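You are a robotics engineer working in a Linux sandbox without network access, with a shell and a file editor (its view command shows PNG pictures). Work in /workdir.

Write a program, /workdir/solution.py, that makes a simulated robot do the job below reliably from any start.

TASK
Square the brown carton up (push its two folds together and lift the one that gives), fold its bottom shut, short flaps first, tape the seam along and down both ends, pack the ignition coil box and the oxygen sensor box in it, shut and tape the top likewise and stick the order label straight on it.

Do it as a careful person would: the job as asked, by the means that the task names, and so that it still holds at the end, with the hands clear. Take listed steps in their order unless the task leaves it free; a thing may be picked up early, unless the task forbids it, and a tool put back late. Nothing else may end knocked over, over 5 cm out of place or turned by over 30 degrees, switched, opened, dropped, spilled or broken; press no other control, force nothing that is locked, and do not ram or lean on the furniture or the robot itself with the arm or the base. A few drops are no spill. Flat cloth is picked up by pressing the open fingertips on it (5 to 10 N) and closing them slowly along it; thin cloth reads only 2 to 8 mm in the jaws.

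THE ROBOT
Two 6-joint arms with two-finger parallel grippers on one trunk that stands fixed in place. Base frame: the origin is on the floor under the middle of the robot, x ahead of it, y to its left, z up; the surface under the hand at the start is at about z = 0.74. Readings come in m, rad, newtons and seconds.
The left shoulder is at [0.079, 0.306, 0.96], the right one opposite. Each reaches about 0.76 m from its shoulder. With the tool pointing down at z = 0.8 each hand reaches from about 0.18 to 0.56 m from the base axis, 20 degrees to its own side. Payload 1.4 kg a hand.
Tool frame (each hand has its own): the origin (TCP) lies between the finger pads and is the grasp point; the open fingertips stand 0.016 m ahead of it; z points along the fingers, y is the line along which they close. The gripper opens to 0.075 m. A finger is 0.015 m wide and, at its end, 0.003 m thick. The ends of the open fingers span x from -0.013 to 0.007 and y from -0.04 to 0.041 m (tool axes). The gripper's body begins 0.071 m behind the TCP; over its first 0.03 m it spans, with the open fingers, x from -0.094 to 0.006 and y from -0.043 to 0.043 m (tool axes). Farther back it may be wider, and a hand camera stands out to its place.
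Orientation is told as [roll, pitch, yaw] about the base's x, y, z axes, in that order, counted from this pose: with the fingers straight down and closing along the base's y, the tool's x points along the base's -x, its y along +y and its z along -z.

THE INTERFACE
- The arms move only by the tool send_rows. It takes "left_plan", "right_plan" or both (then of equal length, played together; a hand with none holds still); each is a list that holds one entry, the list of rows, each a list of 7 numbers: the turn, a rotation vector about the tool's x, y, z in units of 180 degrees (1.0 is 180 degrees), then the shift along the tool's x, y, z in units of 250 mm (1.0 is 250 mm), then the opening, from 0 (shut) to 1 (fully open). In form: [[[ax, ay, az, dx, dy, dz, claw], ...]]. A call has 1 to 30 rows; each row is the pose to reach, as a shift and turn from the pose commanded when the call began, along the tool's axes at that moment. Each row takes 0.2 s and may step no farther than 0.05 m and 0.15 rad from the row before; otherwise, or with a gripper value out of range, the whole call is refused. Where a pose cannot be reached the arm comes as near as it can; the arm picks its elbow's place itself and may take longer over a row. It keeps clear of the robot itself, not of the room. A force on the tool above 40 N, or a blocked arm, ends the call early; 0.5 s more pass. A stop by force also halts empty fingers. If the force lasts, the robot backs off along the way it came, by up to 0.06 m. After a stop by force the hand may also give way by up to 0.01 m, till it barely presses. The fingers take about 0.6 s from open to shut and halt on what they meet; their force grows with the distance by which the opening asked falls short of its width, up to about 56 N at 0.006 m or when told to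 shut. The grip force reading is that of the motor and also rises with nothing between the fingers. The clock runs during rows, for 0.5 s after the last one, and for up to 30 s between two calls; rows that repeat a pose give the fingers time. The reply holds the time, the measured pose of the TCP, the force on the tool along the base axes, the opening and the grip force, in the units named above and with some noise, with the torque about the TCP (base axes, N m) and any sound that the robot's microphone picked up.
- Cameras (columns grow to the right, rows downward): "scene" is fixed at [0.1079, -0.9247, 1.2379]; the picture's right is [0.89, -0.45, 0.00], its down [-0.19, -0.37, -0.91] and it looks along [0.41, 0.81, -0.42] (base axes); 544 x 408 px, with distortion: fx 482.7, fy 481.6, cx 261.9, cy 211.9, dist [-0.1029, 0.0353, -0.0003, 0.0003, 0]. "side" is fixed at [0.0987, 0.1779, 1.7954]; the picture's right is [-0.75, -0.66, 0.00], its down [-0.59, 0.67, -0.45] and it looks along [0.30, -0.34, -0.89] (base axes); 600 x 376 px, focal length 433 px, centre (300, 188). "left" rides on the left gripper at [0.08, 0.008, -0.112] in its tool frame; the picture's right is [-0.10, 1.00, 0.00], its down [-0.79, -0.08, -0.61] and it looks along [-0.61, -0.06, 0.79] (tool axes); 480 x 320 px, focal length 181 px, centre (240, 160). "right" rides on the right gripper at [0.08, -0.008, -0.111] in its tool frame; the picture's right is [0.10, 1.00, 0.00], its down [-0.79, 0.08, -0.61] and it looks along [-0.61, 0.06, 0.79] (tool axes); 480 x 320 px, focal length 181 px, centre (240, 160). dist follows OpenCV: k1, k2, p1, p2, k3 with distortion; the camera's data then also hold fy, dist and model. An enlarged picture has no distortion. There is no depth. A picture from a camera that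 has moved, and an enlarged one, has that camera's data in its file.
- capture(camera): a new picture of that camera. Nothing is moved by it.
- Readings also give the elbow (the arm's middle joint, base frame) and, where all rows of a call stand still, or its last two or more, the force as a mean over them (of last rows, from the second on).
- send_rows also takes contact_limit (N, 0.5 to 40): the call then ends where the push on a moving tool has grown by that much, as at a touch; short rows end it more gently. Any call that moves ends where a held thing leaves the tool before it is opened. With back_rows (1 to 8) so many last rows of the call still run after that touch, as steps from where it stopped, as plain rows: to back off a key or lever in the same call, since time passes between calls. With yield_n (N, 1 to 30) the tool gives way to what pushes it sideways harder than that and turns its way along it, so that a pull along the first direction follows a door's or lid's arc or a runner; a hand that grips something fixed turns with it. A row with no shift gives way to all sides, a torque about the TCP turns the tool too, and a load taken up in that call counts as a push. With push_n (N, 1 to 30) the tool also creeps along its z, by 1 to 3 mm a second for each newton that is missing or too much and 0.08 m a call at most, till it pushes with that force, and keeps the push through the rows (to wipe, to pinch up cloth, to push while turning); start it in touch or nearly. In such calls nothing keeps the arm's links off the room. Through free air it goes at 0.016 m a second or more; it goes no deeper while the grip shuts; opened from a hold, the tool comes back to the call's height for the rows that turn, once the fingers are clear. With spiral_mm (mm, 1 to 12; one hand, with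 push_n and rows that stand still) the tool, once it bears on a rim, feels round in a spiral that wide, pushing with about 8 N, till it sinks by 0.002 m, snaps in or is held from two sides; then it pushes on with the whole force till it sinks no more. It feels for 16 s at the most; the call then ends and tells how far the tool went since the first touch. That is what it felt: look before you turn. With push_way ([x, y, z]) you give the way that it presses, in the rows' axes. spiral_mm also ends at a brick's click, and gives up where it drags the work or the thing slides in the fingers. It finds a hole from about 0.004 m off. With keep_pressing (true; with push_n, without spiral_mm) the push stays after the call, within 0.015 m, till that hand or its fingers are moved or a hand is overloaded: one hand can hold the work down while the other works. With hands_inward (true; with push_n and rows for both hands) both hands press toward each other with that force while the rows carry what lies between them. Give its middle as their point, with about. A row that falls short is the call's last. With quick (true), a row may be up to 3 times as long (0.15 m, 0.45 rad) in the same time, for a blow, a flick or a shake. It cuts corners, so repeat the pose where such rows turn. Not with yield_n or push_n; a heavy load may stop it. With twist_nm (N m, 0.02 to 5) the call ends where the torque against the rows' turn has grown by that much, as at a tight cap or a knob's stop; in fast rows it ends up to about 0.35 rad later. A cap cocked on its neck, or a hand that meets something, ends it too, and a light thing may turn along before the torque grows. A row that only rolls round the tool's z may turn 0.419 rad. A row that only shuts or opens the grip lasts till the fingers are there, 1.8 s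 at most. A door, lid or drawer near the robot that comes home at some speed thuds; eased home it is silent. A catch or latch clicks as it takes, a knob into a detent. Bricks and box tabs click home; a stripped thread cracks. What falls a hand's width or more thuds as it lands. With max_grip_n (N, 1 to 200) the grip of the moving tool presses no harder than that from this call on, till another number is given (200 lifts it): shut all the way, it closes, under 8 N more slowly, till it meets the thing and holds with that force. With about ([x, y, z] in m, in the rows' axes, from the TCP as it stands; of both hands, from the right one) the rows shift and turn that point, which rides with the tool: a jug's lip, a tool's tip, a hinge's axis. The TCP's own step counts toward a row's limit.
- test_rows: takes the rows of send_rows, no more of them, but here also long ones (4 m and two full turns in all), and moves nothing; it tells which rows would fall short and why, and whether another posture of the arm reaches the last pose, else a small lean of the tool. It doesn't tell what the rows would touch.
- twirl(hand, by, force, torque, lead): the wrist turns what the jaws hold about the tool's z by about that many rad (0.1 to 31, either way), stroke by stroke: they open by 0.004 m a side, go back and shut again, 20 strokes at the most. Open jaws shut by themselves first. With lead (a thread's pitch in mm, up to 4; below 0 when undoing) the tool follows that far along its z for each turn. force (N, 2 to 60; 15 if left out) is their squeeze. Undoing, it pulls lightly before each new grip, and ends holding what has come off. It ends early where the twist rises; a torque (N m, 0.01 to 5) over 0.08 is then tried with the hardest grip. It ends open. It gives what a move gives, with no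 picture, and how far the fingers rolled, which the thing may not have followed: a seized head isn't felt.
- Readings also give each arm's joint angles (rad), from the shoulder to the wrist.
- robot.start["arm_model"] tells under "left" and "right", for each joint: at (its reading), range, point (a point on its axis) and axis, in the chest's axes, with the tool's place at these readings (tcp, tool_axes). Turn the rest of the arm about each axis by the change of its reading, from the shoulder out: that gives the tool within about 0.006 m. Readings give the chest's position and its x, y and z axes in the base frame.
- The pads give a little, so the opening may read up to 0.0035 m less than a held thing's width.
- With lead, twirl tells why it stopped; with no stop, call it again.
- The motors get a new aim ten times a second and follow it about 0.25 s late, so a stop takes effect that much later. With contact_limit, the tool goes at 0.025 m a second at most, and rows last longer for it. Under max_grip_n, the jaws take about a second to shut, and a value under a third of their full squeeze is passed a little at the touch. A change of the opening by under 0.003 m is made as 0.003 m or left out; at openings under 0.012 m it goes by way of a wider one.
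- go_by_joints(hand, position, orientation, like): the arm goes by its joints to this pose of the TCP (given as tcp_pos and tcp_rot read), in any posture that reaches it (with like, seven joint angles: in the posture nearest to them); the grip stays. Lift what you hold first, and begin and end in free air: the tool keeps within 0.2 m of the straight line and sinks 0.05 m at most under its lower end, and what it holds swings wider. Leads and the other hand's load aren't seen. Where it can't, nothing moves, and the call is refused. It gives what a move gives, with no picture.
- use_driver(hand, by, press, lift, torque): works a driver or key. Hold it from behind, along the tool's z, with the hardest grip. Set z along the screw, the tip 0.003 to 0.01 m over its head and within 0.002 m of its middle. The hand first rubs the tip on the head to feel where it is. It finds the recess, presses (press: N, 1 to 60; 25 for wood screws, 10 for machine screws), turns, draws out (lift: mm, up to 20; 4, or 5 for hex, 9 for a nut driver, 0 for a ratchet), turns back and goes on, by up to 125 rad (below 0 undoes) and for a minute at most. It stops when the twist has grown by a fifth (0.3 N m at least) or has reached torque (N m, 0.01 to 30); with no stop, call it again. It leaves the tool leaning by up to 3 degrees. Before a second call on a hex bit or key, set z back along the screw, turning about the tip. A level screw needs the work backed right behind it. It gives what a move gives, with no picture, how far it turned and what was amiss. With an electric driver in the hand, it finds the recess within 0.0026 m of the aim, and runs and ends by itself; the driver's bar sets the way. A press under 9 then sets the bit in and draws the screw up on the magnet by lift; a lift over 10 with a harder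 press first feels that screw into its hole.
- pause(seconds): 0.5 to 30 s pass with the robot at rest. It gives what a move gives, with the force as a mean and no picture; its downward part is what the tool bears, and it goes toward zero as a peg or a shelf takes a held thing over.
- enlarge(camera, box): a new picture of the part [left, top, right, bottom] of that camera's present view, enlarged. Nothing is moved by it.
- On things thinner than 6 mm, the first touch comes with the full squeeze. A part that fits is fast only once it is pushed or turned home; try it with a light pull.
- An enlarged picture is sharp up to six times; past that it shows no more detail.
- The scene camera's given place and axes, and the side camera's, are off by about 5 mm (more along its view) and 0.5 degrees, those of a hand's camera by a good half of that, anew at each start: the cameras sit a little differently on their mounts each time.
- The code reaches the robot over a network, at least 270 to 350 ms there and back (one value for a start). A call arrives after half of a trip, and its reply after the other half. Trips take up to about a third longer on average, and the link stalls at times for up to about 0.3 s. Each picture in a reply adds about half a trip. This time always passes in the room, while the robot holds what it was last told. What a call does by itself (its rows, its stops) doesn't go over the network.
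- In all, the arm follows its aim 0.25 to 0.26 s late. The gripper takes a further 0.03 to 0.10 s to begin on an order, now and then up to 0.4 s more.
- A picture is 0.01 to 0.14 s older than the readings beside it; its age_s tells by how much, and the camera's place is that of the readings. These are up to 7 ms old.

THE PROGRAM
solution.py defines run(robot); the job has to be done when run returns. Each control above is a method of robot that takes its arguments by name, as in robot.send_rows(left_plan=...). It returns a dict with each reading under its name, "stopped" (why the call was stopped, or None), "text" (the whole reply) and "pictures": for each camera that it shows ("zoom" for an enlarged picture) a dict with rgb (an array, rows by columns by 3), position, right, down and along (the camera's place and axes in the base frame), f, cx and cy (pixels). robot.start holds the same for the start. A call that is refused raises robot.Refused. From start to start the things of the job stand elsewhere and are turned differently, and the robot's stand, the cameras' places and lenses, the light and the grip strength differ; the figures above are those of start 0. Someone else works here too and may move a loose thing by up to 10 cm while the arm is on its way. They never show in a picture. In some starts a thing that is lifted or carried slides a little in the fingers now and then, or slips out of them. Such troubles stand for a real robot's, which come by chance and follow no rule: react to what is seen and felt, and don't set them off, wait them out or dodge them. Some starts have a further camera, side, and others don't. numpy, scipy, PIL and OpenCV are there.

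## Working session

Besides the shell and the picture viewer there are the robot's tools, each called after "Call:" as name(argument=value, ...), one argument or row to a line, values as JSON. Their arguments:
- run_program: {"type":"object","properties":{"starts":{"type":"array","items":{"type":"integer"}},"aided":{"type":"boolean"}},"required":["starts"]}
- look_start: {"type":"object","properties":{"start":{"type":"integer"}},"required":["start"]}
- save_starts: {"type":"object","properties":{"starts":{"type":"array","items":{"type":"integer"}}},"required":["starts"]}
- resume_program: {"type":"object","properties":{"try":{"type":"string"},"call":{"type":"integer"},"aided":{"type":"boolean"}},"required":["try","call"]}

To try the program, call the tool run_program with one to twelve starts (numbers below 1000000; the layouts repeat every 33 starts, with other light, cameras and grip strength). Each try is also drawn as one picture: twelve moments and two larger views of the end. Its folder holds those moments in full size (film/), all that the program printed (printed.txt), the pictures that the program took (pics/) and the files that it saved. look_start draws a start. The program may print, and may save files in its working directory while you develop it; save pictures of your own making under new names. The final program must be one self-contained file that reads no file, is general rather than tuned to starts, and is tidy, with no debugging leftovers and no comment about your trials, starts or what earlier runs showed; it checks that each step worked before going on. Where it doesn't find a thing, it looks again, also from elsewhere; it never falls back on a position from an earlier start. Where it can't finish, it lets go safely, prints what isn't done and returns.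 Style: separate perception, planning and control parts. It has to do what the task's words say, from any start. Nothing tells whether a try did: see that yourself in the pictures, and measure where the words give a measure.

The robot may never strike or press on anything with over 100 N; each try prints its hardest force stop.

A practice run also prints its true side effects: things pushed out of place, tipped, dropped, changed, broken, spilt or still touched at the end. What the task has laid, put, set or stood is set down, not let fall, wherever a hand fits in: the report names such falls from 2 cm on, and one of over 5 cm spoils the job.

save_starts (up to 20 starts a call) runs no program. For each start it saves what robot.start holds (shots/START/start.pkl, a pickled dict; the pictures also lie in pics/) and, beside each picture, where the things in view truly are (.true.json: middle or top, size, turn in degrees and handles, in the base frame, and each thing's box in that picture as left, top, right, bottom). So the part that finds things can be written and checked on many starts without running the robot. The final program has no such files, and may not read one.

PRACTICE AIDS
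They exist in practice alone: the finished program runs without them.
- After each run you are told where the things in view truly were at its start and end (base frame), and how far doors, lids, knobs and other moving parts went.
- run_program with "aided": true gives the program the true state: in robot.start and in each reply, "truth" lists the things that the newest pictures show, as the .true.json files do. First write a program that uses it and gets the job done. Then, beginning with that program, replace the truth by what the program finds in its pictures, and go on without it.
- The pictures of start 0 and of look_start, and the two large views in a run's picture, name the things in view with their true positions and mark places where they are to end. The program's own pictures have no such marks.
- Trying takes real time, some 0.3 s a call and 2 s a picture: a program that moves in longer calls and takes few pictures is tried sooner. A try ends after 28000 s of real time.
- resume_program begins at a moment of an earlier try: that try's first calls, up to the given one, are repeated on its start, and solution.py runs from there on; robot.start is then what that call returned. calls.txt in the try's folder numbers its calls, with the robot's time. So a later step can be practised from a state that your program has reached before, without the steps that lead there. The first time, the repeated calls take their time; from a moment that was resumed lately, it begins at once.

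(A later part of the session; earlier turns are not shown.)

```bash
cd /workdir && cat src/e_control.py && sed -n 1,300p src/f_job.py
```

```text
class Hand:
    """One arm: its readings, its last order, and the order that an aim calls for."""
    STIFFNESS = vec(80, 80, 80, 10, 10, 10)
    FRICTION = np.radians((0.16, 0.48, 0.4, 0.34, 0.32, 0.2))

    def __init__(self, side, start, calibration):
        self.side, self.calibration = side, calibration
        self.kin = Kinematics(start['arm_model'][side], vec(*start['chest position']))
        self.load, self.grasp, self.idle = None, None, True
        self.trim, self.lag = np.zeros(6), np.zeros(6)
        self.read(start)
        self.ordered = self.wanted = self.q
        self.aim = Aim(self.pose, width=self.width)

    def read(self, reply):
        self.q = self.kin.ik(pose(from_rpy(reply[self.side + '_tcp_rot']), reply[self.side + '_tcp_pos']))[0]
        self.width = reply[self.side + '_gripper_width']

    @property
    def torque(self):
        """What bends the joints: the arm's weight, and whatever holds the motors back from their order."""
        return self.kin.weight(self.q) - self.STIFFNESS * (self.ordered - self.trim - self.lag - self.q)

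    @property
    def pose(self):
        true = self.q + self.calibration.joint_errors(self.side, self.torque)
        return shifted(self.kin.fk(true), self.calibration.base_error(self.side))

    def point(self, at=TIP):
        return apply(self.pose, at)

    def balls(self):
        balls = hand_balls(max(self.width, self.aim.width))
        return np.vstack([balls, moved_balls(inv(self.grasp), self.load.balls)]) if self.load else balls

    def posture(self, aim):
        """The readings that go with an aim, the order that brings them about, and its distances from the limits."""
        T = shifted(aim.T, -self.calibration.base_error(self.side))
        q = self.kin.ik(T)[0]
        wrench = aim.wrench
        if self.load:
            wrench = wrench + Aim(aim.T, Z * self.load.weight * aim.bears, apply(inv(self.grasp), self.load.middle)).wrench
        effort = wrench @ self.kin.jacobian(q)
        reading = q - self.calibration.joint_errors(self.side, self.kin.weight(q) - effort)
        order = reading + effort / self.STIFFNESS + self.trim
        return reading, order, np.minimum(self.kin.margins(order), self.kin.margins(q) + 0.1) - 10 * gap(self.kin.fk(q), T)[0]

    def margin(self, aims):
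        return min(self.posture(aim)[2].min() for aim in aims)


class Rig:
    """Turns aims into rows."""

    def __init__(self, robot, calibration):
        self.robot = robot
        self.hands = self.left, self.right = [Hand(side, robot.start, calibration) for side in ('left', 'right')]

    def read(self, reply):
        for hand in self.hands:
            hand.read(reply)
        return reply

    def other(self, hand):
        return self.left if hand is self.right else self.right

    def pause(self, seconds):
        self.read(self.robot.pause(seconds=seconds))

    def relax(self, hand):
        """Orders the arm to where it is, so that its order is known."""
        T = hand.kin.fk(hand.q)
        hand.ordered = hand.wanted = hand.q
        hand.lag = np.zeros(6)
        hand.aim = Aim(hand.pose, width=hand.aim.width, bears=0)
        with contextlib.suppress(self.robot.Refused):
            self.read(self.robot.go_by_joints(hand=hand.side, position=T[:3, 3].tolist(), orientation=to_rpy(T[:3, :3]).tolist(),
                                              like=np.insert(hand.q, 2, 0).tolist()))

    def send(self, orders, **options):
        """orders: for each hand, up to 30 rows of six joint angles and the opening."""
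        plans = {}
        for hand, rows in orders.items():
            steps = [inv(hand.kin.fk(hand.ordered)) @ hand.kin.fk(row[:6]) for row in rows]
            plans[hand.side + '_plan'] = [[np.r_[rotvec(D[:3, :3]) / math.pi, D[:3, 3] / 0.25, np.clip(row[6] / OPEN, 0, 1)].tolist()
                                           for D, row in zip(steps, rows)]]
        try:
            reply = self.read(self.robot.send_rows(**plans, **options))
        except self.robot.Refused as refusal:
            reply = {'stopped': str(refusal)}
        for hand, rows in orders.items():
            hand.ordered, hand.aim.width = rows[-1, :6], rows[-1, 6]
        if reply['stopped'] or 'approached as far as' in reply['text']:
            short = not all(near(hand.kin.fk(hand.q), hand.kin.fk(hand.ordered), 0.03, 10) for hand in orders)
            for hand in orders:
                self.relax(hand)
            if reply['stopped'] or short:
                raise Setback(reply['stopped'] or 'an arm fell short of its aim')

    def play(self, plans, **options):
        """plans: for each hand, equally many aims; rows are put in between where the steps are too long."""
        orders, sizes = {}, []
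        for hand, aims in plans.items():
            rows, hand.idle = [np.r_[hand.ordered, hand.aim.width]], False
            for aim in aims:
                wanted, order, margins = hand.posture(aim)
                if margins.min() < -0.2:
                    raise Setback('a pose is out of the %s hand\'s reach' % hand.side)
                hand.lag, hand.wanted = np.clip(hand.lag + 2 * (wanted - hand.wanted), -hand.FRICTION, hand.FRICTION), wanted
                rows.append(np.r_[np.clip(order + hand.lag, *(hand.kin.range + (0.01, -0.01)).T), aim.width])
            poses = [hand.kin.fk(row[:6]) for row in rows]
            sizes.append([max(np.divide(gap(A, B), (0.047, 0.14))) for A, B in zip(poses, poses[1:])])
            orders[hand] = np.array(rows)
        ticks = np.r_[0, np.cumsum(np.floor(np.max(sizes, 0)) + 1)]
        for part in np.array_split(np.arange(ticks[-1]) + 1, math.ceil(ticks[-1] / 30)):
            self.send({hand: np.column_stack([np.interp(part, ticks, c) for c in rows.T]) for hand, rows in orders.items()}, **options)
        for hand, aims in plans.items():
            hand.aim = aims[-1]

    def move(self, goals, step=0.008, rest=0, **options):
        """goals: for each hand, equally many aims that the hands pass together, at about step metres a row."""
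        plans = {hand: [hand.aim] for hand in goals}
        for aims in zip(*goals.values()):
            count = 1
            for hand, aim in zip(goals, aims):
                last = plans[hand][-1]
                shift, turn = gap(*(hand.kin.fk(hand.posture(a)[1]) for a in (last, aim)))
                count = max(count, round(shift / step), round(turn / (0.05 + 2.5 * step)))
            for hand, aim in zip(goals, aims):
                plans[hand] += [plans[hand][-1].towards(aim, (k + 1) / count) for k in range(count)]
        self.play({hand: plan[1:] + plan[-1:] * rest for hand, plan in plans.items()}, **options)

    def grip(self, hand, width, squeeze=200):
        aim = hand.aim.towards(hand.aim, 1)
        aim.width = width
        self.play({hand: [aim] * (4 if squeeze == 200 else 8)}, max_grip_n=squeeze)

    def travel(self, hand, goal, blocks):
        """Goes round the blocks and the other arm to a goal in free air, and notes there how the arm sags."""
        if goal.width is not None and not hand.load:
            hand.aim.width = goal.width
        goal = goal.but(width=hand.aim.width)
        other = self.other(hand)
        kin, balls, still = hand.kin, hand.balls(), arm_balls(other.kin, other.kin.ik(other.pose)[0][None], other.balls())
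        way = route(kin, kin.ik(hand.aim.T)[0], kin.ik(goal.T)[0], lambda Q: clearance(kin, Q, balls, blocks, still))
        aims = [Aim(kin.fk(q), width=hand.aim.width) for q in paced(kin, way)]
        self.play({hand: aims + [goal] * 2})
        hand.trim = np.clip(hand.trim + np.clip(hand.wanted - hand.q, -0.02, 0.02), -0.04, 0.04)


class Job:
    """The steps of the job; each looks first, acts, and checks what came of it."""

    def __init__(self, robot):
        calibration = Calibration()
        self.rig = Rig(robot, calibration)
        self.eyes = Eyes(robot, self.rig.hands, calibration)
        self.left, self.right = self.rig.hands
        self.carton, self.gun, self.feeder, self.leaflet = Carton(), Gun(), Feeder(), Leaflet()
        self.items = [Item('ignition coil box', (0.15, 0.052, 0.045), 'blue', 2.5), Item('oxygen sensor box', (0.11, 0.045, 0.04), 'green', 1.2)]
        self.label = None
        self.on_table, self.patience = [], 24
        self.edge, self.flat_spot, self.spot = None, None, vec(0.42, -0.14)

    def steps(self):
        def closing(end):
            return [('fold the right %s flap' % end, self.fold_short, RIGHT), ('fold the left %s flap' % end, self.fold_short, LEFT),
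                    ('fold the front %s flap' % end, self.fold_long, FRONT), ('fold the back %s flap' % end, self.fold_long, BACK),
                    ('tape the ' + end, self.tape)]
        return [('find the things', self.survey), ('lay the gun ready', self.park_gun), ('make room', self.make_room),
                ('draw the carton near', self.slide_carton), ('square the carton up', self.square_up),
                ('stand it on end', self.stand_up, Carton.BOTTOM_UP), *closing('bottom'),
                ('lay the carton down', self.lay_down), ('stand it upright', self.stand_up, Carton.UPRIGHT),
                ('pack the first box', self.pack), ('pack the second box', self.pack),
                *closing('top'), ('lay the label on', self.lay_label), ('press the label down', self.press_label),
                ('put the gun back', self.return_gun)]

    def blocks(self, *without):
        return [block for thing in self.on_table if thing not in (*without, self.left.load, self.right.load) for block in thing.blocks()]

    def go(self, hand, *aims, step=0.008, within=1.0, **options):
        self.make_way(hand, aims)
        self.rig.move({hand: aims}, step, **options)
        if gap(hand.pose, hand.aim.T)[0] > within:
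            raise Setback('something holds the %s hand back' % hand.side)

    def travel(self, hand, aim):
        self.make_way(hand, [aim])
        self.rig.travel(hand, aim, self.blocks())

    def make_way(self, hand, aims):
        other = self.rig.other(hand)
        if other.idle and arms_gap((hand, aims), (other, [other.aim])) < 0.05:
            self.watch(other, aims)

    def watch(self, hand, other_aims=()):
        """Takes the hand out of the other's way, to where its camera sees the carton."""
        other = self.rig.other(hand)
        for aim in lookouts(hand, vec(*self.spot, TABLE + 0.1)):
            if arms_gap((hand, [aim]), (other, [other.aim, *other_aims])) > 0.08:
                break
        if max(gap(aim.T, hand.aim.T)) > 0.05:
            self.rig.travel(hand, aim, self.blocks())
        hand.idle = True

    def see(self, thing, *spread):
        pictures = self.eyes.pictures(thing, self.blocks(thing) if thing in self.on_table else [])
        if not self.eyes.locate(thing, thing.spread(*spread), pictures):
            raise Setback('the %s is not to be seen' % thing.name)
        return pictures

    def confirm(self, thing, *spread):
        """A last look at a thing for which a hand stands ready."""
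        before = thing.frame
        self.see(thing, *spread)
        if not near(before, thing.frame, 0.03, 14):
            raise Setback('the %s has moved' % thing.name)

    def line_up(self, hand, stroke, thing, *spread):
        """Goes to where stroke() begins, and plans it anew after a last look at the thing."""
        self.travel(hand, stroke()[0])
        self.confirm(thing, *spread)
        aims = stroke()
        if not near(aims[0].T, hand.aim.T, 0.06, 25):
            self.travel(hand, aims[0])
        return aims

    def check_grasp(self, hand, thing, *spread):
        """Sees the hand's load beside the thing, and notes how it now sits in the jaws."""
        held, before = Held(hand), hand.grasp
        pictures = [self.eyes.picture(camera, self.blocks(thing)) for camera in self.eyes.first]
        if not self.eyes.match([thing, held], [thing.spread(*spread)], pictures):
            raise Setback('the %s is not to be seen beside the %s' % (held.name, thing.name))
        hand.grasp = held.grasp
        if not near(before, hand.grasp, 0.012, 8):
            raise Setback('the %s has slid in the jaws' % held.name)

    def look_round(self, things):
        """Looks over the table from ever more sides until these things are found."""
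        def found(thing):
            if thing is self.carton and thing.former:
                return self.eyes.settle_stance(thing, pictures)
            return thing in self.on_table and self.eyes.follow(thing, thing.spread(0.01, 0.08, *thing.play), pictures) or self.eyes.find(thing, pictures)
        pictures = []
        for count, views in enumerate(VIEWS):
            for hand, eye, target in zip(self.rig.hands, views[::2], views[1::2]):
                self.rig.travel(hand, viewpoint(hand, vec(*eye, 1.18), vec(*target, TABLE)), self.blocks() + [Block(np.eye(4), (0, -1, 0), (1, 1, 0.85))])
                hand.idle = True
            pictures = pictures[-4:] + [self.eyes.picture(camera) for camera in self.eyes.first]
            things = [thing for thing in things if not (count and found(thing))]
            if not things:
                return pictures
        raise Setback('the %s is not to be seen' % things[0].name)

    def let_go(self, hand):
        """Sets the hand's load down where it lay, or draws the hand back from what it touches."""
        if hand.load and hand.width > hand.load.width / 2 > hand.aim.width:
            self.go(hand, above(hand, hand.pose, max(0.05, min(0.15, 0.98 - hand.point()[2]))))
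            self.put(hand, hand.load.frame)
        elif hand.point()[2] < 1.02 and not hand.idle:
            hand.load = None
            self.go(hand, Aim(hand.pose))
            self.rig.grip(hand, min(OPEN, hand.width + 0.02))
            self.go(hand, above(hand, shifted(hand.aim.T, -0.06 * hand.aim.T[:3, 2]), 0.015))
        hand.load = None

    def recover(self):
        """Both hands let go and withdraw, and everything is looked for anew."""
        for _ in range(3):
            for action, hand in itertools.product((self.let_go, self.watch), self.rig.hands):
                with contextlib.suppress(Setback):
                    action(hand)
            if all(hand.idle and not hand.load for hand in self.rig.hands):
                with contextlib.suppress(Setback):
                    self.look_round([thing for thing in self.on_table if not (thing is self.feeder and self.label)])
                return True
        return False

    def attempt(self, name, step, *arguments):
        for _ in range(7):
            try:
                step(*arguments)
                return True
            except Setback as setback:
                print('Trying to %s: %s' % (name, setback))
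            self.patience -= 1
            if not self.recover() or self.patience < 0:
                break
        return False

    def survey(self):
        things = [self.carton, *self.items, self.feeder, self.gun, self.leaflet]
        for hand in self.rig.hands:
            self.rig.relax(hand)
        pictures = self.look_round(things)
        self.eyes.match(things, [thing.spread(0.005, 0.03) for thing in things], pictures)
        self.on_table, self.edge = things, table_edge(pictures, things)
        self.choose_spot()

    def choose_spot(self):
        """Where the carton is worked on: well on the table, and with room for the left hand beside the feeder."""
        def room(place):
            q = self.left.kin.ik(Squaring(place).left(0, out=0.015).T)[0]
            return min(0.01, clearance(self.left.kin, q, hand_balls(0), self.feeder.blocks(), floor=0)[0])
        depth = np.clip(0.1 - apply(inv(self.edge), (0, -0.15, TABLE))[0], 0.415, 0.445)
        self.spot = vec(depth, -0.14 - (depth - 0.415))
        self.flat_spot = max((flat_pose(min(depth, 0.43) - back, y, 0) for back in (0, 0.015) for y in (-0.2, -0.21, -0.22, -0.23)), key=room)

    def seize(self, hand, thing, grasp):
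        """Grips the thing where it is seen to lie from just above."""
        self.travel(hand, above(hand, thing.frame @ grasp, 0.09, width=OPEN))
        self.confirm(thing, 0.008, 0.06)
        T = thing.frame @ grasp
        self.go(hand, above(hand, T, 0.045), Aim(T, bears=0), step=0.015, within=0.016)
        self.rig.grip(hand, 0, thing.squeeze)
        if not 0.75 < hand.width / thing.width < 1.2:
            raise Setback('the %s is not in the jaws' % thing.name)
        thing.note_home()
        return T

    def take(self, hand, thing, grasp):
        T = self.seize(hand, thing, grasp)
        hand.load, hand.grasp = thing, grasp
        self.go(hand, above(hand, T, 0.008), above(hand, T, 0.03), step=0.012)

    def release(self, hand, width):
        self.rig.grip(hand, width)
        hand.load = None

    def put(self, hand, place):
        T, thing = place @ hand.grasp, hand.load
        self.travel(hand, above(hand, T, 0.03))
        self.go(hand, above(hand, T, 0.004), above(hand, T, -0.002, bears=0))
        thing.put(place)
        self.leave(hand, T)

    def leave(self, hand, T):
        self.release(hand, OPEN)
        self.go(hand, above(hand, T, 0.04), above(hand, T, 0.08), step=0.02)

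    def carry(self, thing, hands, places):
        """Takes the thing to one of the places(); where no hand can, it is first drawn nearer."""
        for _ in range(4):
            plan = plan_carry(thing, hands, places(), self.blocks(thing))
            if plan:
                hand, grasp, place = plan
                self.watch(self.rig.other(hand))
                self.take(hand, thing, grasp)
                self.put(hand, place)
                return self.confirm(thing, 0.008, 0.06)
            self.draw_near(thing, hands)
        raise Setback('no hand can carry the %s' % thing.name)

    def draw_near(self, thing, hands):
        """Drags the thing by its near end; else a box is hooked with the shut fingers, and the gun is led by a fingertip on its roll."""
        def stroke():
            if thing is self.gun:
                roll = thing.balls[0, :3] + 0.027 * Z
                return dragging(hand, thing.frame, shifted(thing.frame, ((0.44, -0.53, 0) - apply(thing.frame, roll)) * (1, 1, 0)), roll, 9, 5)
            return reachable(hand, (hooking(hand, thing, end, camera) for end in thing.ends for camera in (1, -1)), 0.04, self.blocks(thing), 0)
        hands = sorted(hands, key=lambda hand: np.linalg.norm(thing.frame[:3, 3] - hand.kin.base))
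        hand, grasp, shift = plan_drag(thing, hands, self.blocks(thing), self.edge) or (hands[0], None, None)
        self.watch(self.rig.other(hand))
        if grasp is not None:
            self.go(hand, Aim(shifted(self.seize(hand, thing, grasp), shift)))
            thing.put(shifted(thing.frame, shift))
            self.leave(hand, hand.aim.T)
        elif thing is self.gun or lies_on_table(thing, shifted(thing.frame, -0.06 * X), self.edge):
            aims = self.line_up(hand, stroke, thing, 0.008, 0.06)
            thing.note_home()
            self.go(hand, *aims, step=0.01)
        self.watch(hand)
        self.see(thing, 0.015, 0.15)

    def gun_grasp(self):
        return grasp_at(Gun.handle, 15)

    def gun_ready(self, place, room):
        T = place @ self.gun_grasp()
        return self.right.margin([Aim(shifted(T, Z * 0.04), 5 * Z)]) > room and can_grasp(self.right, T, self.blocks(self.gun))

    def gun_places(self):
        """Places out of the carton's way, where the gun can be gripped with the camera toward its nose."""
        places = [np.r_[(x, y) - (rot(Z, rad(yaw)) @ Gun.ROLL)[:2], rad(yaw)]
                  for x in np.arange(0.42, 0.53, 0.02) for y in np.arange(-0.69, -0.58, 0.02) for yaw in (25, 35, 45)]
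        places.sort(key=lambda p: np.linalg.norm((p - self.gun.state[:3]) * (1, 1, 0.1)))
        return (T for T in free_places(self.gun, places, self.blocks(self.gun), self.edge) if self.gun_ready(T, 0.15))

    def park_gun(self):
        self.carry(self.gun, [self.right], self.gun_places)

    def turn_gun_over(self):
        """Sees to a gun that has fallen on its wrong side; it swings in a light grip."""
        right, gun = self.right, self.gun
        if not gun.wrong_side_up:
            return
        self.park_gun()
        T = self.seize(right, gun, grasp_at(Gun.TAIL, 5))
        self.rig.grip(right, 0, 14)
        self.go(right, *turning_over(right, T), step=0.015)
        self.leave(right, right.aim.T)
        self.watch(right)
        self.see(gun, 0.015, 0.15)
        if gun.wrong_side_up:
            raise Setback('the tape gun lies on its wrong side')

    def return_gun(self):
        home = self.gun.home[:3]
        inward = unit(self.right.kin.base[:2] - home[:2])
        places = [flat_pose(*home + (*inward * shift, rad(turn))) for shift, turn in ((0, 0), (0.015, 0), (0.015, -10), (0.025, -17), (0.035, -21))]
        self.turn_gun_over()
        if not near(self.gun.frame, places[0], 0.03, 14):
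            self.carry(self.gun, [self.right], lambda: places)
        self.watch(self.right)

    def work_place(self, stance):
        return flat_pose(self.spot[0], -0.215, rad(12)) if stance == Carton.UPRIGHT else flat_pose(*self.spot, rad(20))

    def places_near(self, item, blocks):
        places = np.array(list(itertools.product(np.arange(0.26, 0.65, 0.02), np.arange(-0.44, 0.4, 0.02), np.radians(range(-180, 180, 15)))))
        change = np.c_[places[:, :2] - item.state[:2], 0.05 * wrap(places[:, 2] - item.state[2])]
        return free_places(item, places[np.argsort(np.linalg.norm(change, axis=1))], self.blocks(item) + blocks, self.edge)

    def make_room(self):
        """Moves the items out of the way of the carton and of the hand at its left fold."""
        zones = [Block(self.flat_spot, (-0.15, -0.3, 0), (0.15, 0.2, 0.1)), Block(self.flat_spot, (-0.1, 0, 0), (0.1, 0.27, 0.1))]
        for item in sorted(self.items, key=lambda item: -item.state[1]):
            if min(zone.distance(apply(item.frame, item.balls[:, :3])).min() for zone in zones) < 0.03:
                self.carry(item, self.rig.hands, lambda: self.places_near(item, zones))

    def slide_carton(self):
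        goal = self.flat_spot
        for _ in range(4):
            if near(self.carton.frame, goal, 0.02, 6):
                return
            own_side = np.clip(0.18 * self.carton.state[2], -0.09, 0.09)
            strokes = {hand: reachable(hand, (dragging(hand, self.carton.frame, goal, (x, y, 2 * BOARD))
                                              for x in (own_side * np.sign(y), 0, -0.09, 0.09)), 0.03)
                       for hand, y in zip(self.rig.hands, (0.135, -0.115))}
            for hand, stroke in strokes.items():
                self.travel(hand, stroke[0])
            self.rig.move(strokes, 0.01)
            self.carton.put(goal)
            self.see(self.carton, 0.015, 0.1)
        raise Setback('the carton does not follow the fingers')

    def square_up(self):
        left, right, carton = self.left, self.right, self.carton
```

```bash
cd /workdir && sed -n 300,600p src/f_job.py; cat exp/dev.py; cat exp/drop.py
```

```text
        left, right, carton = self.left, self.right, self.carton
        if carton.opening > 65:
            return
        angle, down = (2, 3) if carton.opening < 8 else (carton.opening, 0)
        if down:
            self.slide_carton()
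        stroke = Squaring(carton.frame)
        self.travel(left, eased(left, stroke.left(0, out=0.015, up=0.09)))
        self.travel(right, eased(right, stroke.right(angle, 0, 0, out=0.015, up=0.09)))
        self.confirm(carton, 0.006, 0.03)
        stroke = Squaring(carton.frame)
        self.rig.move({left: [stroke.left(0, out=0.015, up=0.012), stroke.left(0, out=0.015), stroke.left(2), stroke.left(7)],
                       right: [stroke.right(angle, 0, 0, out=0.015, up=0.012), stroke.right(angle, 0, -down / 2, out=0.015),
                               stroke.right(angle, 2, -down / 2), stroke.right(angle, 7, -down)]}, max_grip_n=15)
        stroke.feel(left, right, angle)
        self.rig.move({hand: [eased(hand, aim) for aim in aims] for hand, aims in zip(self.rig.hands, stroke.opening(angle))})
        self.go(left, stroke.left(0, 24, 0.025, 0.03), stroke.left(0, 24, 0.05, 0.09), stroke.left(0, 24, 0.14, 0.14), step=0.025)
        carton.state[3] = rad(82)
        self.watch(left)
        self.go(right, *stroke.overbending())
        self.watch(right)
        self.see(carton, 0.012, 0.08, 0.2)
        if carton.opening < 65:
            raise Setback('the carton has not opened')

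    def slide_tube(self):
        """Slides the lying tube between two fingertips to where its flap can be taken."""
        carton, goal = self.carton, flat_pose(self.spot[0] + 0.012, self.flat_spot[1, 3], rad(3))
        for _ in range(3):
            if near(carton.frame, shifted(goal, 0.015 * Y), 0.045, 14):
                return
            for hand in self.rig.hands:
                self.travel(hand, sliding(hand, carton.frame, goal)[0])
            self.confirm(carton, 0.008, 0.06, 0.04)
            self.rig.move({hand: sliding(hand, carton.frame, goal) for hand in self.rig.hands})
            carton.put(goal)
            self.see(carton, 0.015, 0.1, 0.1)
        raise Setback('the carton does not follow the fingers')

    def stand_up(self, stance):
        """Stands the lying carton on its far end."""
        def stroke():
            start = carton.frame
            crease = apply(inv(start), carton.crease(BACK)[:3, 3])
            vault = vaulting(start, crease, shifted(end, (0.015, -0.015, 0)), HEIGHT + (BOARD if stance == carton.UPRIGHT else FLAP))
            return onto_upper_flap(start, crease) + [eased(right, aim, 0.05 * Z) for aim in vault]
        right, carton, end = self.right, self.carton, self.work_place(stance)
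        if carton.stance == stance:
            return
        self.square_up()
        self.slide_tube()
        self.watch(self.left)
        self.make_way(right, stroke())
        aims = self.line_up(right, stroke, carton, 0.008, 0.06, 0.04)
        self.go(right, *aims[1:4], step=0.02, within=0.02)
        self.go(right, aims[4], step=0.004, max_grip_n=200)
        self.grip_board(right)
        carton.expect(stance, end)
        self.go(right, *aims[5:], step=0.01)
        self.rig.grip(right, 0.035)
        self.go(right, above(right, right.aim.T, 0.06), step=0.015)
        self.see(carton, 0.015, 0.12, 0.2, (0.05, 0.05, 0.1, 0.05))
        carton.former = None

    def grip_board(self, hand):
        self.rig.grip(hand, 0)
        if not 0.001 < hand.width < 0.007:
            raise Setback('the flap is not in the jaws')

    def see_flap(self, side):
        self.see(self.carton, 0.01, 0.08, 0.06, 0.04 + Carton.LOOSE * np.eye(4)[side])
        return self.carton.flaps[side]

    def fold_short(self, side):
        """Holds the flap bent well past flat, so that it springs back little."""
        right, carton = self.right, self.carton
        depth = 0.035 if carton.stance == carton.BOTTOM_UP else 0.031

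        def stroke():
            return reachable(right, (ramping(right, carton.crease(side), depth, swivel) for swivel in (0, 6, -6, 12, -12, 18, -18)),
                             blocks=carton.part_blocks()[4:8:2])
        self.lead_carton(self.work_place(carton.stance))
        self.watch(self.left)
        aims = self.line_up(right, stroke, carton, 0.006, 0.04, 0.03, [0.04] * 4)
        self.go(right, *aims[:-4], rest=2)
        for _ in range(2):
            short = right.point()[2] - carton.crease(side)[2, 3] + depth
            if short > 0.005:
                self.go(right, right.aim.but(T=shifted(right.aim.T, -Z * 0.004)), step=0.002)
        self.rig.pause(25)
        self.go(right, *aims[-4:], step=0.012)
        carton.state[3], carton.state[4 + side] = rad(88), rad(77)
        if self.see_flap(side) < 52:
            raise Setback('the flap has sprung back')

    def take_flap(self, strokes):
        """The left jaws take a long flap; strokes(pitch) gives the choices. Gives what remains of the stroke."""
        def stroke():
            return reachable(self.left, (s for pitch in range(5, 33, 3) for s in strokes(pitch)), 0.05, self.blocks(self.carton))
        aims = self.line_up(self.left, stroke, self.carton, 0.006, 0.04, 0.03, [0.04] * 4)
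        self.go(self.left, *aims[:2], step=0.015, within=0.015)
        self.grip_board(self.left)
        return aims[2:]

    def leave_flap(self, aims):
        self.go(self.left, *aims[:-1])
        self.rig.grip(self.left, 0.022)
        self.go(self.left, aims[-1], step=0.015)

    def lead_carton(self, place, shift=0.04, turn=12):
        """Leads the carton to the place by a long flap, unless it is about there."""
        carton = self.carton
        for _ in range(3):
            if near(carton.frame, place, shift, turn):
                return
            self.watch(self.right)
            self.leave_flap(self.take_flap(lambda pitch: [leading(carton.crease(side), carton.flaps[side], pitch, place @ inv(carton.frame))
                                                          for side in (BACK, FRONT)]))
            carton.put(place)
            self.see(carton, 0.01, 0.08, 0.06, [0.05] * 4)
        raise Setback('the carton does not follow the hand')

    def fold_long(self, side):
        """While the first long flap passes over the short ones, the right hand holds them down."""
        left, right, carton = self.left, self.right, self.carton
        self.lead_carton(self.work_place(carton.stance))
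        if side == FRONT:
            self.travel(right, bridging(carton.top, 0.1))
        aims = self.take_flap(lambda pitch: [rolling_over(carton.crease(side), carton.flaps[side], pitch)])
        if side == FRONT:
            self.go(right, bridging(carton.top, 0.025), bridging(carton.top, -0.002, 2))
            self.go(left, *aims[:2], within=0.015)
            self.go(right, bridging(carton.top, 0.11), step=0.015)
            self.watch(right)
        self.go(left, *aims[1:4], within=0.015)
        self.go(left, *aims[4:-2])
        self.rig.pause(10)
        self.leave_flap(aims[-2:])
        carton.state[[3, 4 + RIGHT, 4 + LEFT, 4 + side]] = np.radians((89, 87, 87, 44))
        if self.see_flap(side) < 35:
            raise Setback('the flap has sprung back')

    def tape(self):
        left, right, carton = self.left, self.right, self.carton
        ajar = carton.flaps[BACK] < 65
        self.turn_gun_over()
        if not self.gun_ready(self.gun.frame, 0.03):
            self.park_gun()
        if ajar:
            self.lead_carton(flat_pose(self.spot[0], -0.105, rad(52)), 0.018, 4)
        self.travel(left, eased(left, straddling(carton.top, 0.1)))
        self.take(right, self.gun, self.gun_grasp())
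        self.travel(right, Taping(carton.top, right.grasp).onto_first_end()[0])
        self.check_grasp(right, carton, 0.006, 0.04, 0.01, [0.05] * 4)
        top, gun = carton.top, Taping(carton.top, right.grasp)
        self.go(left, *shutting(top, ajar), within=0.02)
        carton.state[3:] = math.pi / 2
        self.go(right, *gun.onto_first_end())
        gun.feel(right, Y)
        self.go(right, *gun.onto_top())
        gun.feel(right, Z)
        self.go(right, *gun.to_middle(), within=0.025)
        self.go(left, *stepping_aside(top), step=0.015)
        self.go(right, *gun.to_corner())
        gun.feel(right, Z)
        self.go(right, *gun.round_corner(), within=0.02)
        self.go(left, steadying(top, 0.002, 18, 2))
        self.go(right, *gun.onto_second_end())
        gun.feel(right, Y)
        self.go(right, *gun.cutting())
        self.go(left, steadying(top, 0.002, 18))
        self.go(right, *gun.leaving(), step=0.012)
        self.go(left, steadying(top, 0.002), steadying(top, 0.05), eased(left, steadying(top @ pose(np.eye(3), (0.03, 0.12, 0)), 0.06)), step=0.015)
        self.put(right, next(self.gun_places(), self.gun.frame))
        self.check_tape()
        carton.taped = True

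    def check_tape(self):
        top = self.carton.top
        self.watch(self.left)
        self.travel(self.right, viewpoint(self.right, apply(top, (-0.2, -0.28, 0.07)), apply(top, (-0.03, -0.2, -0.15))))
        contrast = tape_contrast(self.carton, self.see(self.carton, 0.01, 0.06))
        if (contrast < 0.12).any():
            raise Setback('a stretch of the seam is bare')

    def turn_carton(self):
        carton = self.carton
        if carton.state[2] < rad(22):
            return
        for hand in self.rig.hands:
            self.travel(hand, turning(hand, carton.top, 0.03, 0.08))
        self.confirm(carton, 0.01, 0.06)
        tops = [carton.top @ pose(rot(Z, turn), 0) for turn in np.linspace(0, rad(14) - carton.state[2], 7)]
        self.rig.move({hand: [turning(hand, tops[0], 0.025), *[turning(hand, top, push=1) for top in tops],
                              turning(hand, tops[-1], 0.03), turning(hand, tops[-1], 0.06, 0.05)] for hand in self.rig.hands})
        carton.put(tops[-1])

    def lay_down(self):
        """Lifts the carton between two fingertips, about which it swings onto its side."""
        def pinch(F, *rows, step=0.008):
            self.rig.move({hand: [pinching(hand, F, *row) for row in rows] for hand in self.rig.hands}, step)
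        carton = self.carton
        if carton.stance != carton.BOTTOM_UP:
            return
        self.turn_carton()
        for hand in self.rig.hands:
            self.travel(hand, pinching(hand, carton.frame, -0.045, 0.16, 0.05))
        self.confirm(carton, 0.012, 0.1)
        start, end = carton.frame, flat_pose(self.spot[0], -0.125, rad(6))
        pinch(start, (-0.045, 0.12, 0.02), step=0.015)
        carton.expect(carton.ON_SIDE, end @ pose(np.eye(3), -Y * WIDTH / 2))
        pinch(start, (-0.045, 0.12, 0, 2), (-0.045, 0.12, 0, 8), (-0.02, 0.145, 0, 8), (0, 0.165, 0, 8), (0.02, 0.176, 0, 8), step=0.006)
        pinch(end, (0, 0.176, 0, 8), (0, 0.122, 0, 8), (0, 0.122), (0, 0.122, 0.025))
        pinch(end, (0, 0.2, 0.07), step=0.02)
        self.see(carton, 0.015, 0.1)
        carton.former = None

    def pack(self):
        right, carton = self.right, self.carton
        items = [item for item in self.items if item in self.on_table]
        item = min(items, key=lambda i: np.linalg.norm(i.frame[:3, 3] - right.kin.base))
        grasps = [grasp_at(item.handle, Item.LEAN, turned) for turned in (False, True)]

        def ways(place, spare=0.0):
            return [g for g in grasps if right.kin.ik(shifted(place @ g, Z * 0.02))[1] > spare and can_grasp(right, place @ g, self.blocks(item))]

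        def stroke():
            ends = sorted((1, -1), key=lambda end: -end * right.aim.T[:3, 0] @ carton.frame[:3, 1])
            return reachable(right, (packing(right, item, carton.frame, len(items) == 2, end) for end in ends), blocks=carton.part_blocks())
        if not ways(item.frame, 0.1):
            self.carry(item, self.rig.hands, lambda: (T for T in self.places_near(item, []) if ways(T, 0.2)))
        self.watch(self.left)
        self.take(right, item, max(ways(item.frame), key=lambda g: right.kin.ik(item.frame @ g)[1]))
        down = self.line_up(right, stroke, carton, 0.006, 0.04, 0, [0.04] * 4)
        self.go(right, *down[:3], within=0.02)
        self.go(right, *down[3:], rest=2, within=0.025)
        self.release(right, item.width + 0.009)
        self.on_table.remove(item)
        self.go(right, *down[-2::-1], step=0.012)
        if area_inside(item, carton, self.see(carton, 0.008, 0.06, 0, [0.04] * 4)) < 0.3:
            self.on_table.append(item)
            raise Setback('the %s is not in the carton' % item.name)

    def label_place(self):
        return self.carton.top @ pose(rot(Z, -math.pi / 2), (-0.038, 0, BOARD / 2))

    def take_label(self):
        """Gives the way in which the left jaws hold it."""
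        left, feeder = self.left, self.feeder

        def source():
            return shifted(feeder.frame, Z * Feeder.HEIGHT)
        strokes = (lifting_label(source(), grasp) + laying_label(self.label_place(), grasp) for grasp in label_grasps())
        grasp = inv(source()) @ reachable(left, strokes, blocks=self.blocks())[2].T
        aims = self.line_up(left, lambda: lifting_label(source(), grasp), feeder, 0.006, 0.04)
        self.go(left, *aims[:3], within=0.012)
        self.rig.grip(left, 0)
        self.go(left, *aims[3:], step=0.012)
        return grasp

    def lay_label(self):
        """The left hand lays the label on till it lies straight, and lets go once the right hand has pressed its far end down."""
        left, right = self.left, self.right
        self.watch(right)
        if self.label and self.eyes.follow(self.label, self.label.spread(0.02, 0.2), self.eyes.pictures(self.label, [])):
            return
        grasp, label = self.take_label(), Label()
        self.label, place = label, self.label_place()
        self.travel(left, laying_label(place, grasp)[0])
        for tries_left in (2, 1, 0):
            self.go(left, *laying_label(place, grasp)[1:3], step=0.006)
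            self.travel(right, dabbing(right, self.label_place(), 0.085, 0.05))
            label.put(self.label_place())
            label.rise = rad(8)
            self.see(label, 0.01, 0.1)
            if near(label.frame, self.label_place(), 0.01, 2.5) or not tries_left:
                break
            self.go(left, *laying_label(place, grasp)[1::-1])
            place = self.label_place() @ inv(label.frame) @ place
        self.go(right, *[dabbing(right, label.frame, 0.035, *row) for row in ((0.025, 0), (0.002, 0), (0.002, 10))])
        self.go(left, *laying_label(place, grasp)[3:], step=0.006)
        self.watch(left)

    def press_label(self):
        right, label = self.right, self.label
        label.rise = 0
        if right.idle:
            self.travel(right, dabbing(right, label.frame, 0.04, 0.05))
        self.go(right, *[dabbing(right, label.frame, along, *row) for along in (0.04, 0.02, 0, -0.02, -0.04)
                         for row in ((0.015, 0), (0.002, 0), (0.002, 9), (0.002, 0), (0.015, 0))], dabbing(right, label.frame, 0.06, 0.08))
        self.see(label, 0.008, 0.05)


import os, time, pickle, json, traceback, io, sys
np.set_printoptions(precision=3, suppress=True, linewidth=200)
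TRUTH = {}; DEV = dict(t=0, calls=0, look=0, seen=set())
def log(*a):
    with open('log.txt', 'a') as f: print(*a, file=f)
def mm(v): return '[%s]' % ' '.join('%.0f' % (1000 * x) for x in v)
def dg(v): return '[%s]' % ' '.join('%.1f' % math.degrees(x) for x in v)
def note_truth(r):
    t = r.get('truth')
    if t is None: return
    DEV['seen'] = set()
    for x in (t['things'] if isinstance(t, dict) else t): TRUTH[x['name']] = dict(x, when=DEV['t']); DEV['seen'].add(x['name'])
class Proxy:
    def __init__(s, robot):
        s.robot, s.start, s.Refused = robot, robot.start, robot.Refused; note_truth(robot.start)
    def __getattr__(s, name):
        def call(**k):
            DEV['calls'] += 1
            if time.time() - BEGUN > LIMIT: raise RuntimeError('real time limit')
            try: r = getattr(s.robot, name)(**k)
            except s.Refused as e: log('   REFUSED', name, str(e)[:300]); raise
            DEV['t'] = r.get('time_s', DEV['t']); note_truth(r)
            if 'left_ft_force' in r: DEV['reply'] = {k: v for k, v in r.items() if k != 'pictures'}
            extra = [l for l in r['text'].split('\n') if l and not l.startswith(('left_', 'right_', 'chest', 'time_s', 'left joints', 'right joints', 'truth', 'stops so far'))]
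            if extra and name not in ('capture', 'enlarge'): log('   TEXT', name, str(extra)[:330])
            return r
        return call
class _P(pickle.Pickler):
    def persistent_id(s, o):
        if isinstance(o, Proxy): return 'robot'
        if isinstance(o, type) and globals().get(o.__name__) is o and o.__module__ == Proxy.__module__: return o.__name__
    def reducer_override(s, o):
        if isinstance(o, Picture):
            d = {k: v for k, v in vars(o).items() if k not in ('rgb', 'light', 'warm', 'green', 'maps', 'free')}
            return _Pic, (d, cv2.imencode('.jpg', o.rgb, [cv2.IMWRITE_JPEG_QUALITY, 96, cv2.IMWRITE_JPEG_SAMPLING_FACTOR, cv2.IMWRITE_JPEG_SAMPLING_FACTOR_444])[1], cv2.imencode('.png', (np.clip(o.free, 0, 9) * 1000).astype(np.uint16))[1])
        return NotImplemented
class _Pic:
    def __new__(cls, d, rgb, free):
        p = Picture(dict(rgb=cv2.imdecode(rgb, 1), right=X, down=Y, along=Z, position=Z, f=1, cx=0, cy=0), ''); vars(p).update(d)
        p.free = cv2.imdecode(free, -1).astype(np.float32) / 1000
        return p
def dump(o, f):
    with open(f, 'wb') as h: _P(h).dump(o)
def undump(f, robot=None):
    class U(pickle.Unpickler):
        def persistent_load(s, i): return robot if i == 'robot' else globals()[i]
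    return U(open(f, 'rb')).load()
def overlay(p, things, scale=1.5):
    im = p.rgb[:, :, ::-1].copy(); im = cv2.resize(im, None, fx=scale, fy=scale, interpolation=cv2.INTER_CUBIC)
    e = Edges(p, [x for t in things for x in t.parts], [T for t in things for T in t.poses(t.state)])
    for u, o in zip(e.U, e.outline): cv2.circle(im, tuple(np.round(((u + .5) * scale - .5) * 16).astype(int)), 18, (0, 0, 255) if o else (255, 255, 0), -1, cv2.LINE_AA, 4)
    return im
def fresh(n): return TRUTH.get(n) if n in TRUTH and DEV['t'] - TRUTH[n]['when'] < 3 else None
def flaps_truth(end=''):
    s = ''
    for n in ['left wall'] + ['%s %s flap' % (a, e) for e in ('bottom', 'top') for a in ('front', 'right', 'back', 'left')]:
        t = fresh('brown carton ' + n)
        if t and abs(t['now']) > 1.5 and (end in n or 'wall' in n): s += ' %s=%.0f' % (''.join(w[0] for w in n.split()[:2]), t['now'])
    return s
def true_roller(h):
    g, c = fresh('red tape gun'), TRUTH.get('brown carton')
    if not (g and c): return ''
    top = DEV['job'].carton.top; R = rot(Z, yaw_of(top) + wrap(rad(c['yaw'] + 90) - yaw_of(top), math.pi))
    mid = c['centre'] - R[:, 0] * 0.07675 * np.sign((c['centre'] - top[:3, 3]) @ R[:, 0]); mid[2] = top[2, 3]
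    G = (h.pose @ inv(h.grasp))[:3, :3]; a, b = G @ unit((-0.093, -0.0192, 0)), unit(np.subtract(g['handles'][0], g['centre']))
    return ' R' + mm((g['centre'] + from_rotvec(np.cross(a, b)) @ G @ (Gun.ROLLER * (1, 1, 0)) - mid) @ R)
def versus(t):
    s = '%s %s %s' % (t.name.split()[-2 if 'box' in t.name else -1], mm(t.state[:2]), dg(t.state[2:]))
    if isinstance(t, Held):
        d = inv(t.hand.grasp) @ t.grasp; s = 'HELD slip %s %s' % (mm(d[:3, 3]), dg(rotvec(d[:3, :3])))
        if 'job' in DEV: s += ' roller %s%s' % (mm(apply(inv(DEV['job'].carton.top) @ t.poses(t.state)[0], Gun.ROLLER)), true_roller(t.hand))
    elif isinstance(t, Carton):
        P = t.poses(t.state); E = [min((T[:3, 3] - x['centre'] for T in P[:4]), key=np.linalg.norm) for x in map(fresh, ('brown carton', 'brown carton back wall', 'brown carton left wall', 'brown carton right wall')) if x]
        x = fresh('brown carton')
        if E: s += ' E%s' % mm(np.mean(E, 0))
        if x: s += ' %.0f t%s' % (wrap(math.degrees(t.state[2]) - x['yaw'] - 90, 180), x['tilt'])
        s += flaps_truth('top' if t.stance >= 2 else '')
    else:
        x = fresh({'tape gun': 'red tape gun'}.get(t.name, t.name))
        if x and t.name != 'leaflet': s += ' E%s %.0f t%s' % (mm(t.state[:2] - x['centre'][:2]), wrap(math.degrees(t.state[2]) - x['yaw'], 360 if isinstance(t, Gun) else 90), x['tilt'])
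    return s
def hooks():
    _match, _fit, _play, _travel = Eyes.match, fit, Rig.play, Rig.travel
    def fit2(things, spreads, pictures, doubt):
        r = _fit(things, spreads, pictures, doubt); DEV['fits'].append((r, list(pictures), r[0] @ np.linalg.solve(doubt, r[0])))
        if len(DEV['fits']) == 1:
            ims = [overlay(p, things) for p in pictures]; ims = [cv2.resize(im, (640, 427), interpolation=cv2.INTER_AREA) for im in ims]
            ims += [0 * ims[0]] * (-len(ims) % 3)
            cv2.imwrite('m%03d.jpg' % DEV['look'], np.vstack([np.hstack(ims[i:i + 3]) for i in range(0, len(ims), 3)]))
        return r
    globals()['fit'] = fit2
    def match(self, things, spreads, pictures, *a, **k):
        DEV['look'] += 1; DEV['fits'] = []; dump((things, spreads, pictures, self.calibration, dict(TRUTH)), 'm%03d.pkl' % DEV['look'])
        ok = _match(self, things, spreads, pictures, *a, **k)
        q = ' > '.join(' '.join('%s%d/%d' % (p.camera[:2], f, n) for p, f, n in zip(ps, *r[2].sum(1))) + ' x%.0f' % chi for r, ps, chi in DEV['fits'][:1] + DEV['fits'][1:][-1:])
        log('  m%d %s %s | %s' % (DEV['look'], 'ok' if ok else 'NO', ' ; '.join(versus(t) for t in things), q))
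        return ok
    Eyes.match = match
    def play(self, plans, **o):
        try: return _play(self, plans, **o)
        finally:
            f = [x for x in traceback.extract_stack() if x.name not in ('go', 'travel', 'play', 'move', 'grip', 'line_up', 'pinch')][-1]
            s = '    . %.0f c%d %s:%d' % (DEV['t'], DEV['calls'], f.name, f.lineno)
            for h in plans: s += ' |%s %s e%s F[%s] w%.1f' % (h.side[0], mm(h.point()), mm(h.point() - apply(h.aim.T, TIP)), ' '.join('%.0f' % v for v in DEV['reply'][h.side + '_ft_force']), h.width * 1000)
            if f.name == 'tape' and self.right in plans: s += true_roller(self.right)
            x = fresh('brown carton')
            log(s + (' C%s %.0f t%s' % (mm(x['centre']), x['yaw'], x['tilt']) if x else '') + flaps_truth('top' if DEV['job'].carton.stance >= 2 else ''))
    Rig.play = play
def run(robot):
    robot = Proxy(robot); hooks(); t0 = time.time(); first = 0
    if RESUME:
        global STOP
        c = [(undump('/workdir/runs/%s/s%02d.pkl' % r[:2], robot), r) for r in RESUME]
        (job, dev), r = min(c, key=lambda c: abs(c[0][1]['t'] - robot.start['time_s'])); DEV.update(dev); first, STOP = r[1:]
        if first <= 20: job.label = None
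        job.rig.read(robot.start); [job.rig.relax(h) for h in job.rig.hands]
    else: job = Job(robot)
    DEV['job'] = job
    for i, (name, f, *a) in list(enumerate(job.steps() + [('end', None)]))[first:]:
        dump((job, {k: DEV[k] for k in ('calls', 'look', 't')}), 's%02d.pkl' % i)
        log('STEP %d %s t=%.0f call=%d real=%.0f' % (i, name, DEV['t'], DEV['calls'], time.time() - t0))
        try:
            if i >= STOP or not f: extra(job); break
            if not RETRY: f(*a)
            elif not job.attempt(name, f, *a): log('GAVE UP'); break
        except Exception as e:
            log('FAILED', repr(e), [(x.name, x.lineno) for x in traceback.extract_tb(e.__traceback__)][1:]); break
RESUME, STOP, RETRY = None, 99, False
def extra(job): pass
_tc, _ai = tape_contrast, area_inside
def tape_contrast(carton, pictures):
    c = _tc(carton, pictures); log('  TAPE', ' '.join('%.0f' % (100 * v) for v in c))
    return c if STRICT else c * 0 + 1
def area_inside(item, carton, pictures):
    a = _ai(item, carton, pictures); log('  INSIDE %s %.2f' % (item.name, a))
    return a if STRICT else 1
_feel = Taping.feel
def _f(self, hand, axis): log('  FEEL', mm(self.miss(hand))); _feel(self, hand, axis)
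Taping.feel = _f
STRICT, BEGUN, LIMIT = True, time.time(), 2900
_print = print
def print(*a, **k):
    if 'file' not in k: log('PRINT', *a, [(x.name, x.lineno) for x in traceback.extract_tb(sys.exc_info()[2])][1:5])
    else: _print(*a, **k)
STOP = 10
def extra(job):
    k = int(job.rig.robot.start['left_tcp_pos'][0] * 1e4); rng = np.random.default_rng(k); job.patience = 99
    right, gun = job.right, job.gun
    job.lead_carton(flat_pose(job.spot[0], -0.105, rad(52)), 0.018, 4)
    job.watch(job.left)
    try:
        if k % 2 == 0:
            log('TEST FLIP')
            T = job.seize(right, gun, grasp_at(Gun.TAIL, 5)); job.rig.grip(right, 0, 14)
            for i, aim in enumerate(turning_over(right, T)):
                job.go(right, aim, step=0.015); g = TRUTH['red tape gun']; log('   GUN', mm(g['centre']), g['yaw'], g['tilt'], mm(g['handles'][0]))
            job.leave(right, right.aim.T); job.watch(right); job.see(gun, 0.015, 0.15)
        else:
            log('TEST DRAG')
            job.carry(gun, [right], lambda: [flat_pose(0.6, -0.55, rad(-20)), flat_pose(0.55, -0.58, rad(-20))])
            global plan_drag
            keep, plan_drag = plan_drag, lambda *a: None
            job.draw_near(gun, [right]); plan_drag = keep
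    except Setback as e:
        log('PRINT test', e); job.recover()
    _take, _send = Job.take, Rig.send
    left = [7]
    def take(self, hand, thing, grasp):
        _take(self, hand, thing, grasp)
        if sys._getframe(1).f_code.co_name == 'tape' and left[0] and time.time() - BEGUN < 2700: left[0] -= 1; Rig.send = send
    def send(self, orders, **o):
        if right not in orders: return _send(self, orders, **o)
        Rig.send = _send; rows = orders[right]; i = int(rng.integers(5, len(rows))); rows = rows[:i + 2].copy(); rows[i:, 6] = 0.05
        log('DROP at row', i, 'of', len(orders[right]))
        try: _send(self, {right: rows}, **o)
        finally:
            self.relax(right); right.load = None; self.pause(0.5); self.robot.capture(camera='scene')
            g = TRUTH['red tape gun']; log('   DROPPED GUN', mm(g['centre']), g['yaw'], g['tilt'], mm(g['handles'][0]), DEV['t'] - g['when'])
        raise Setback('test drop')
    Job.take = take
    for _ in range(2):
        if job.attempt('tape', job.tape): log('STEP 11 TAPED'); break
```

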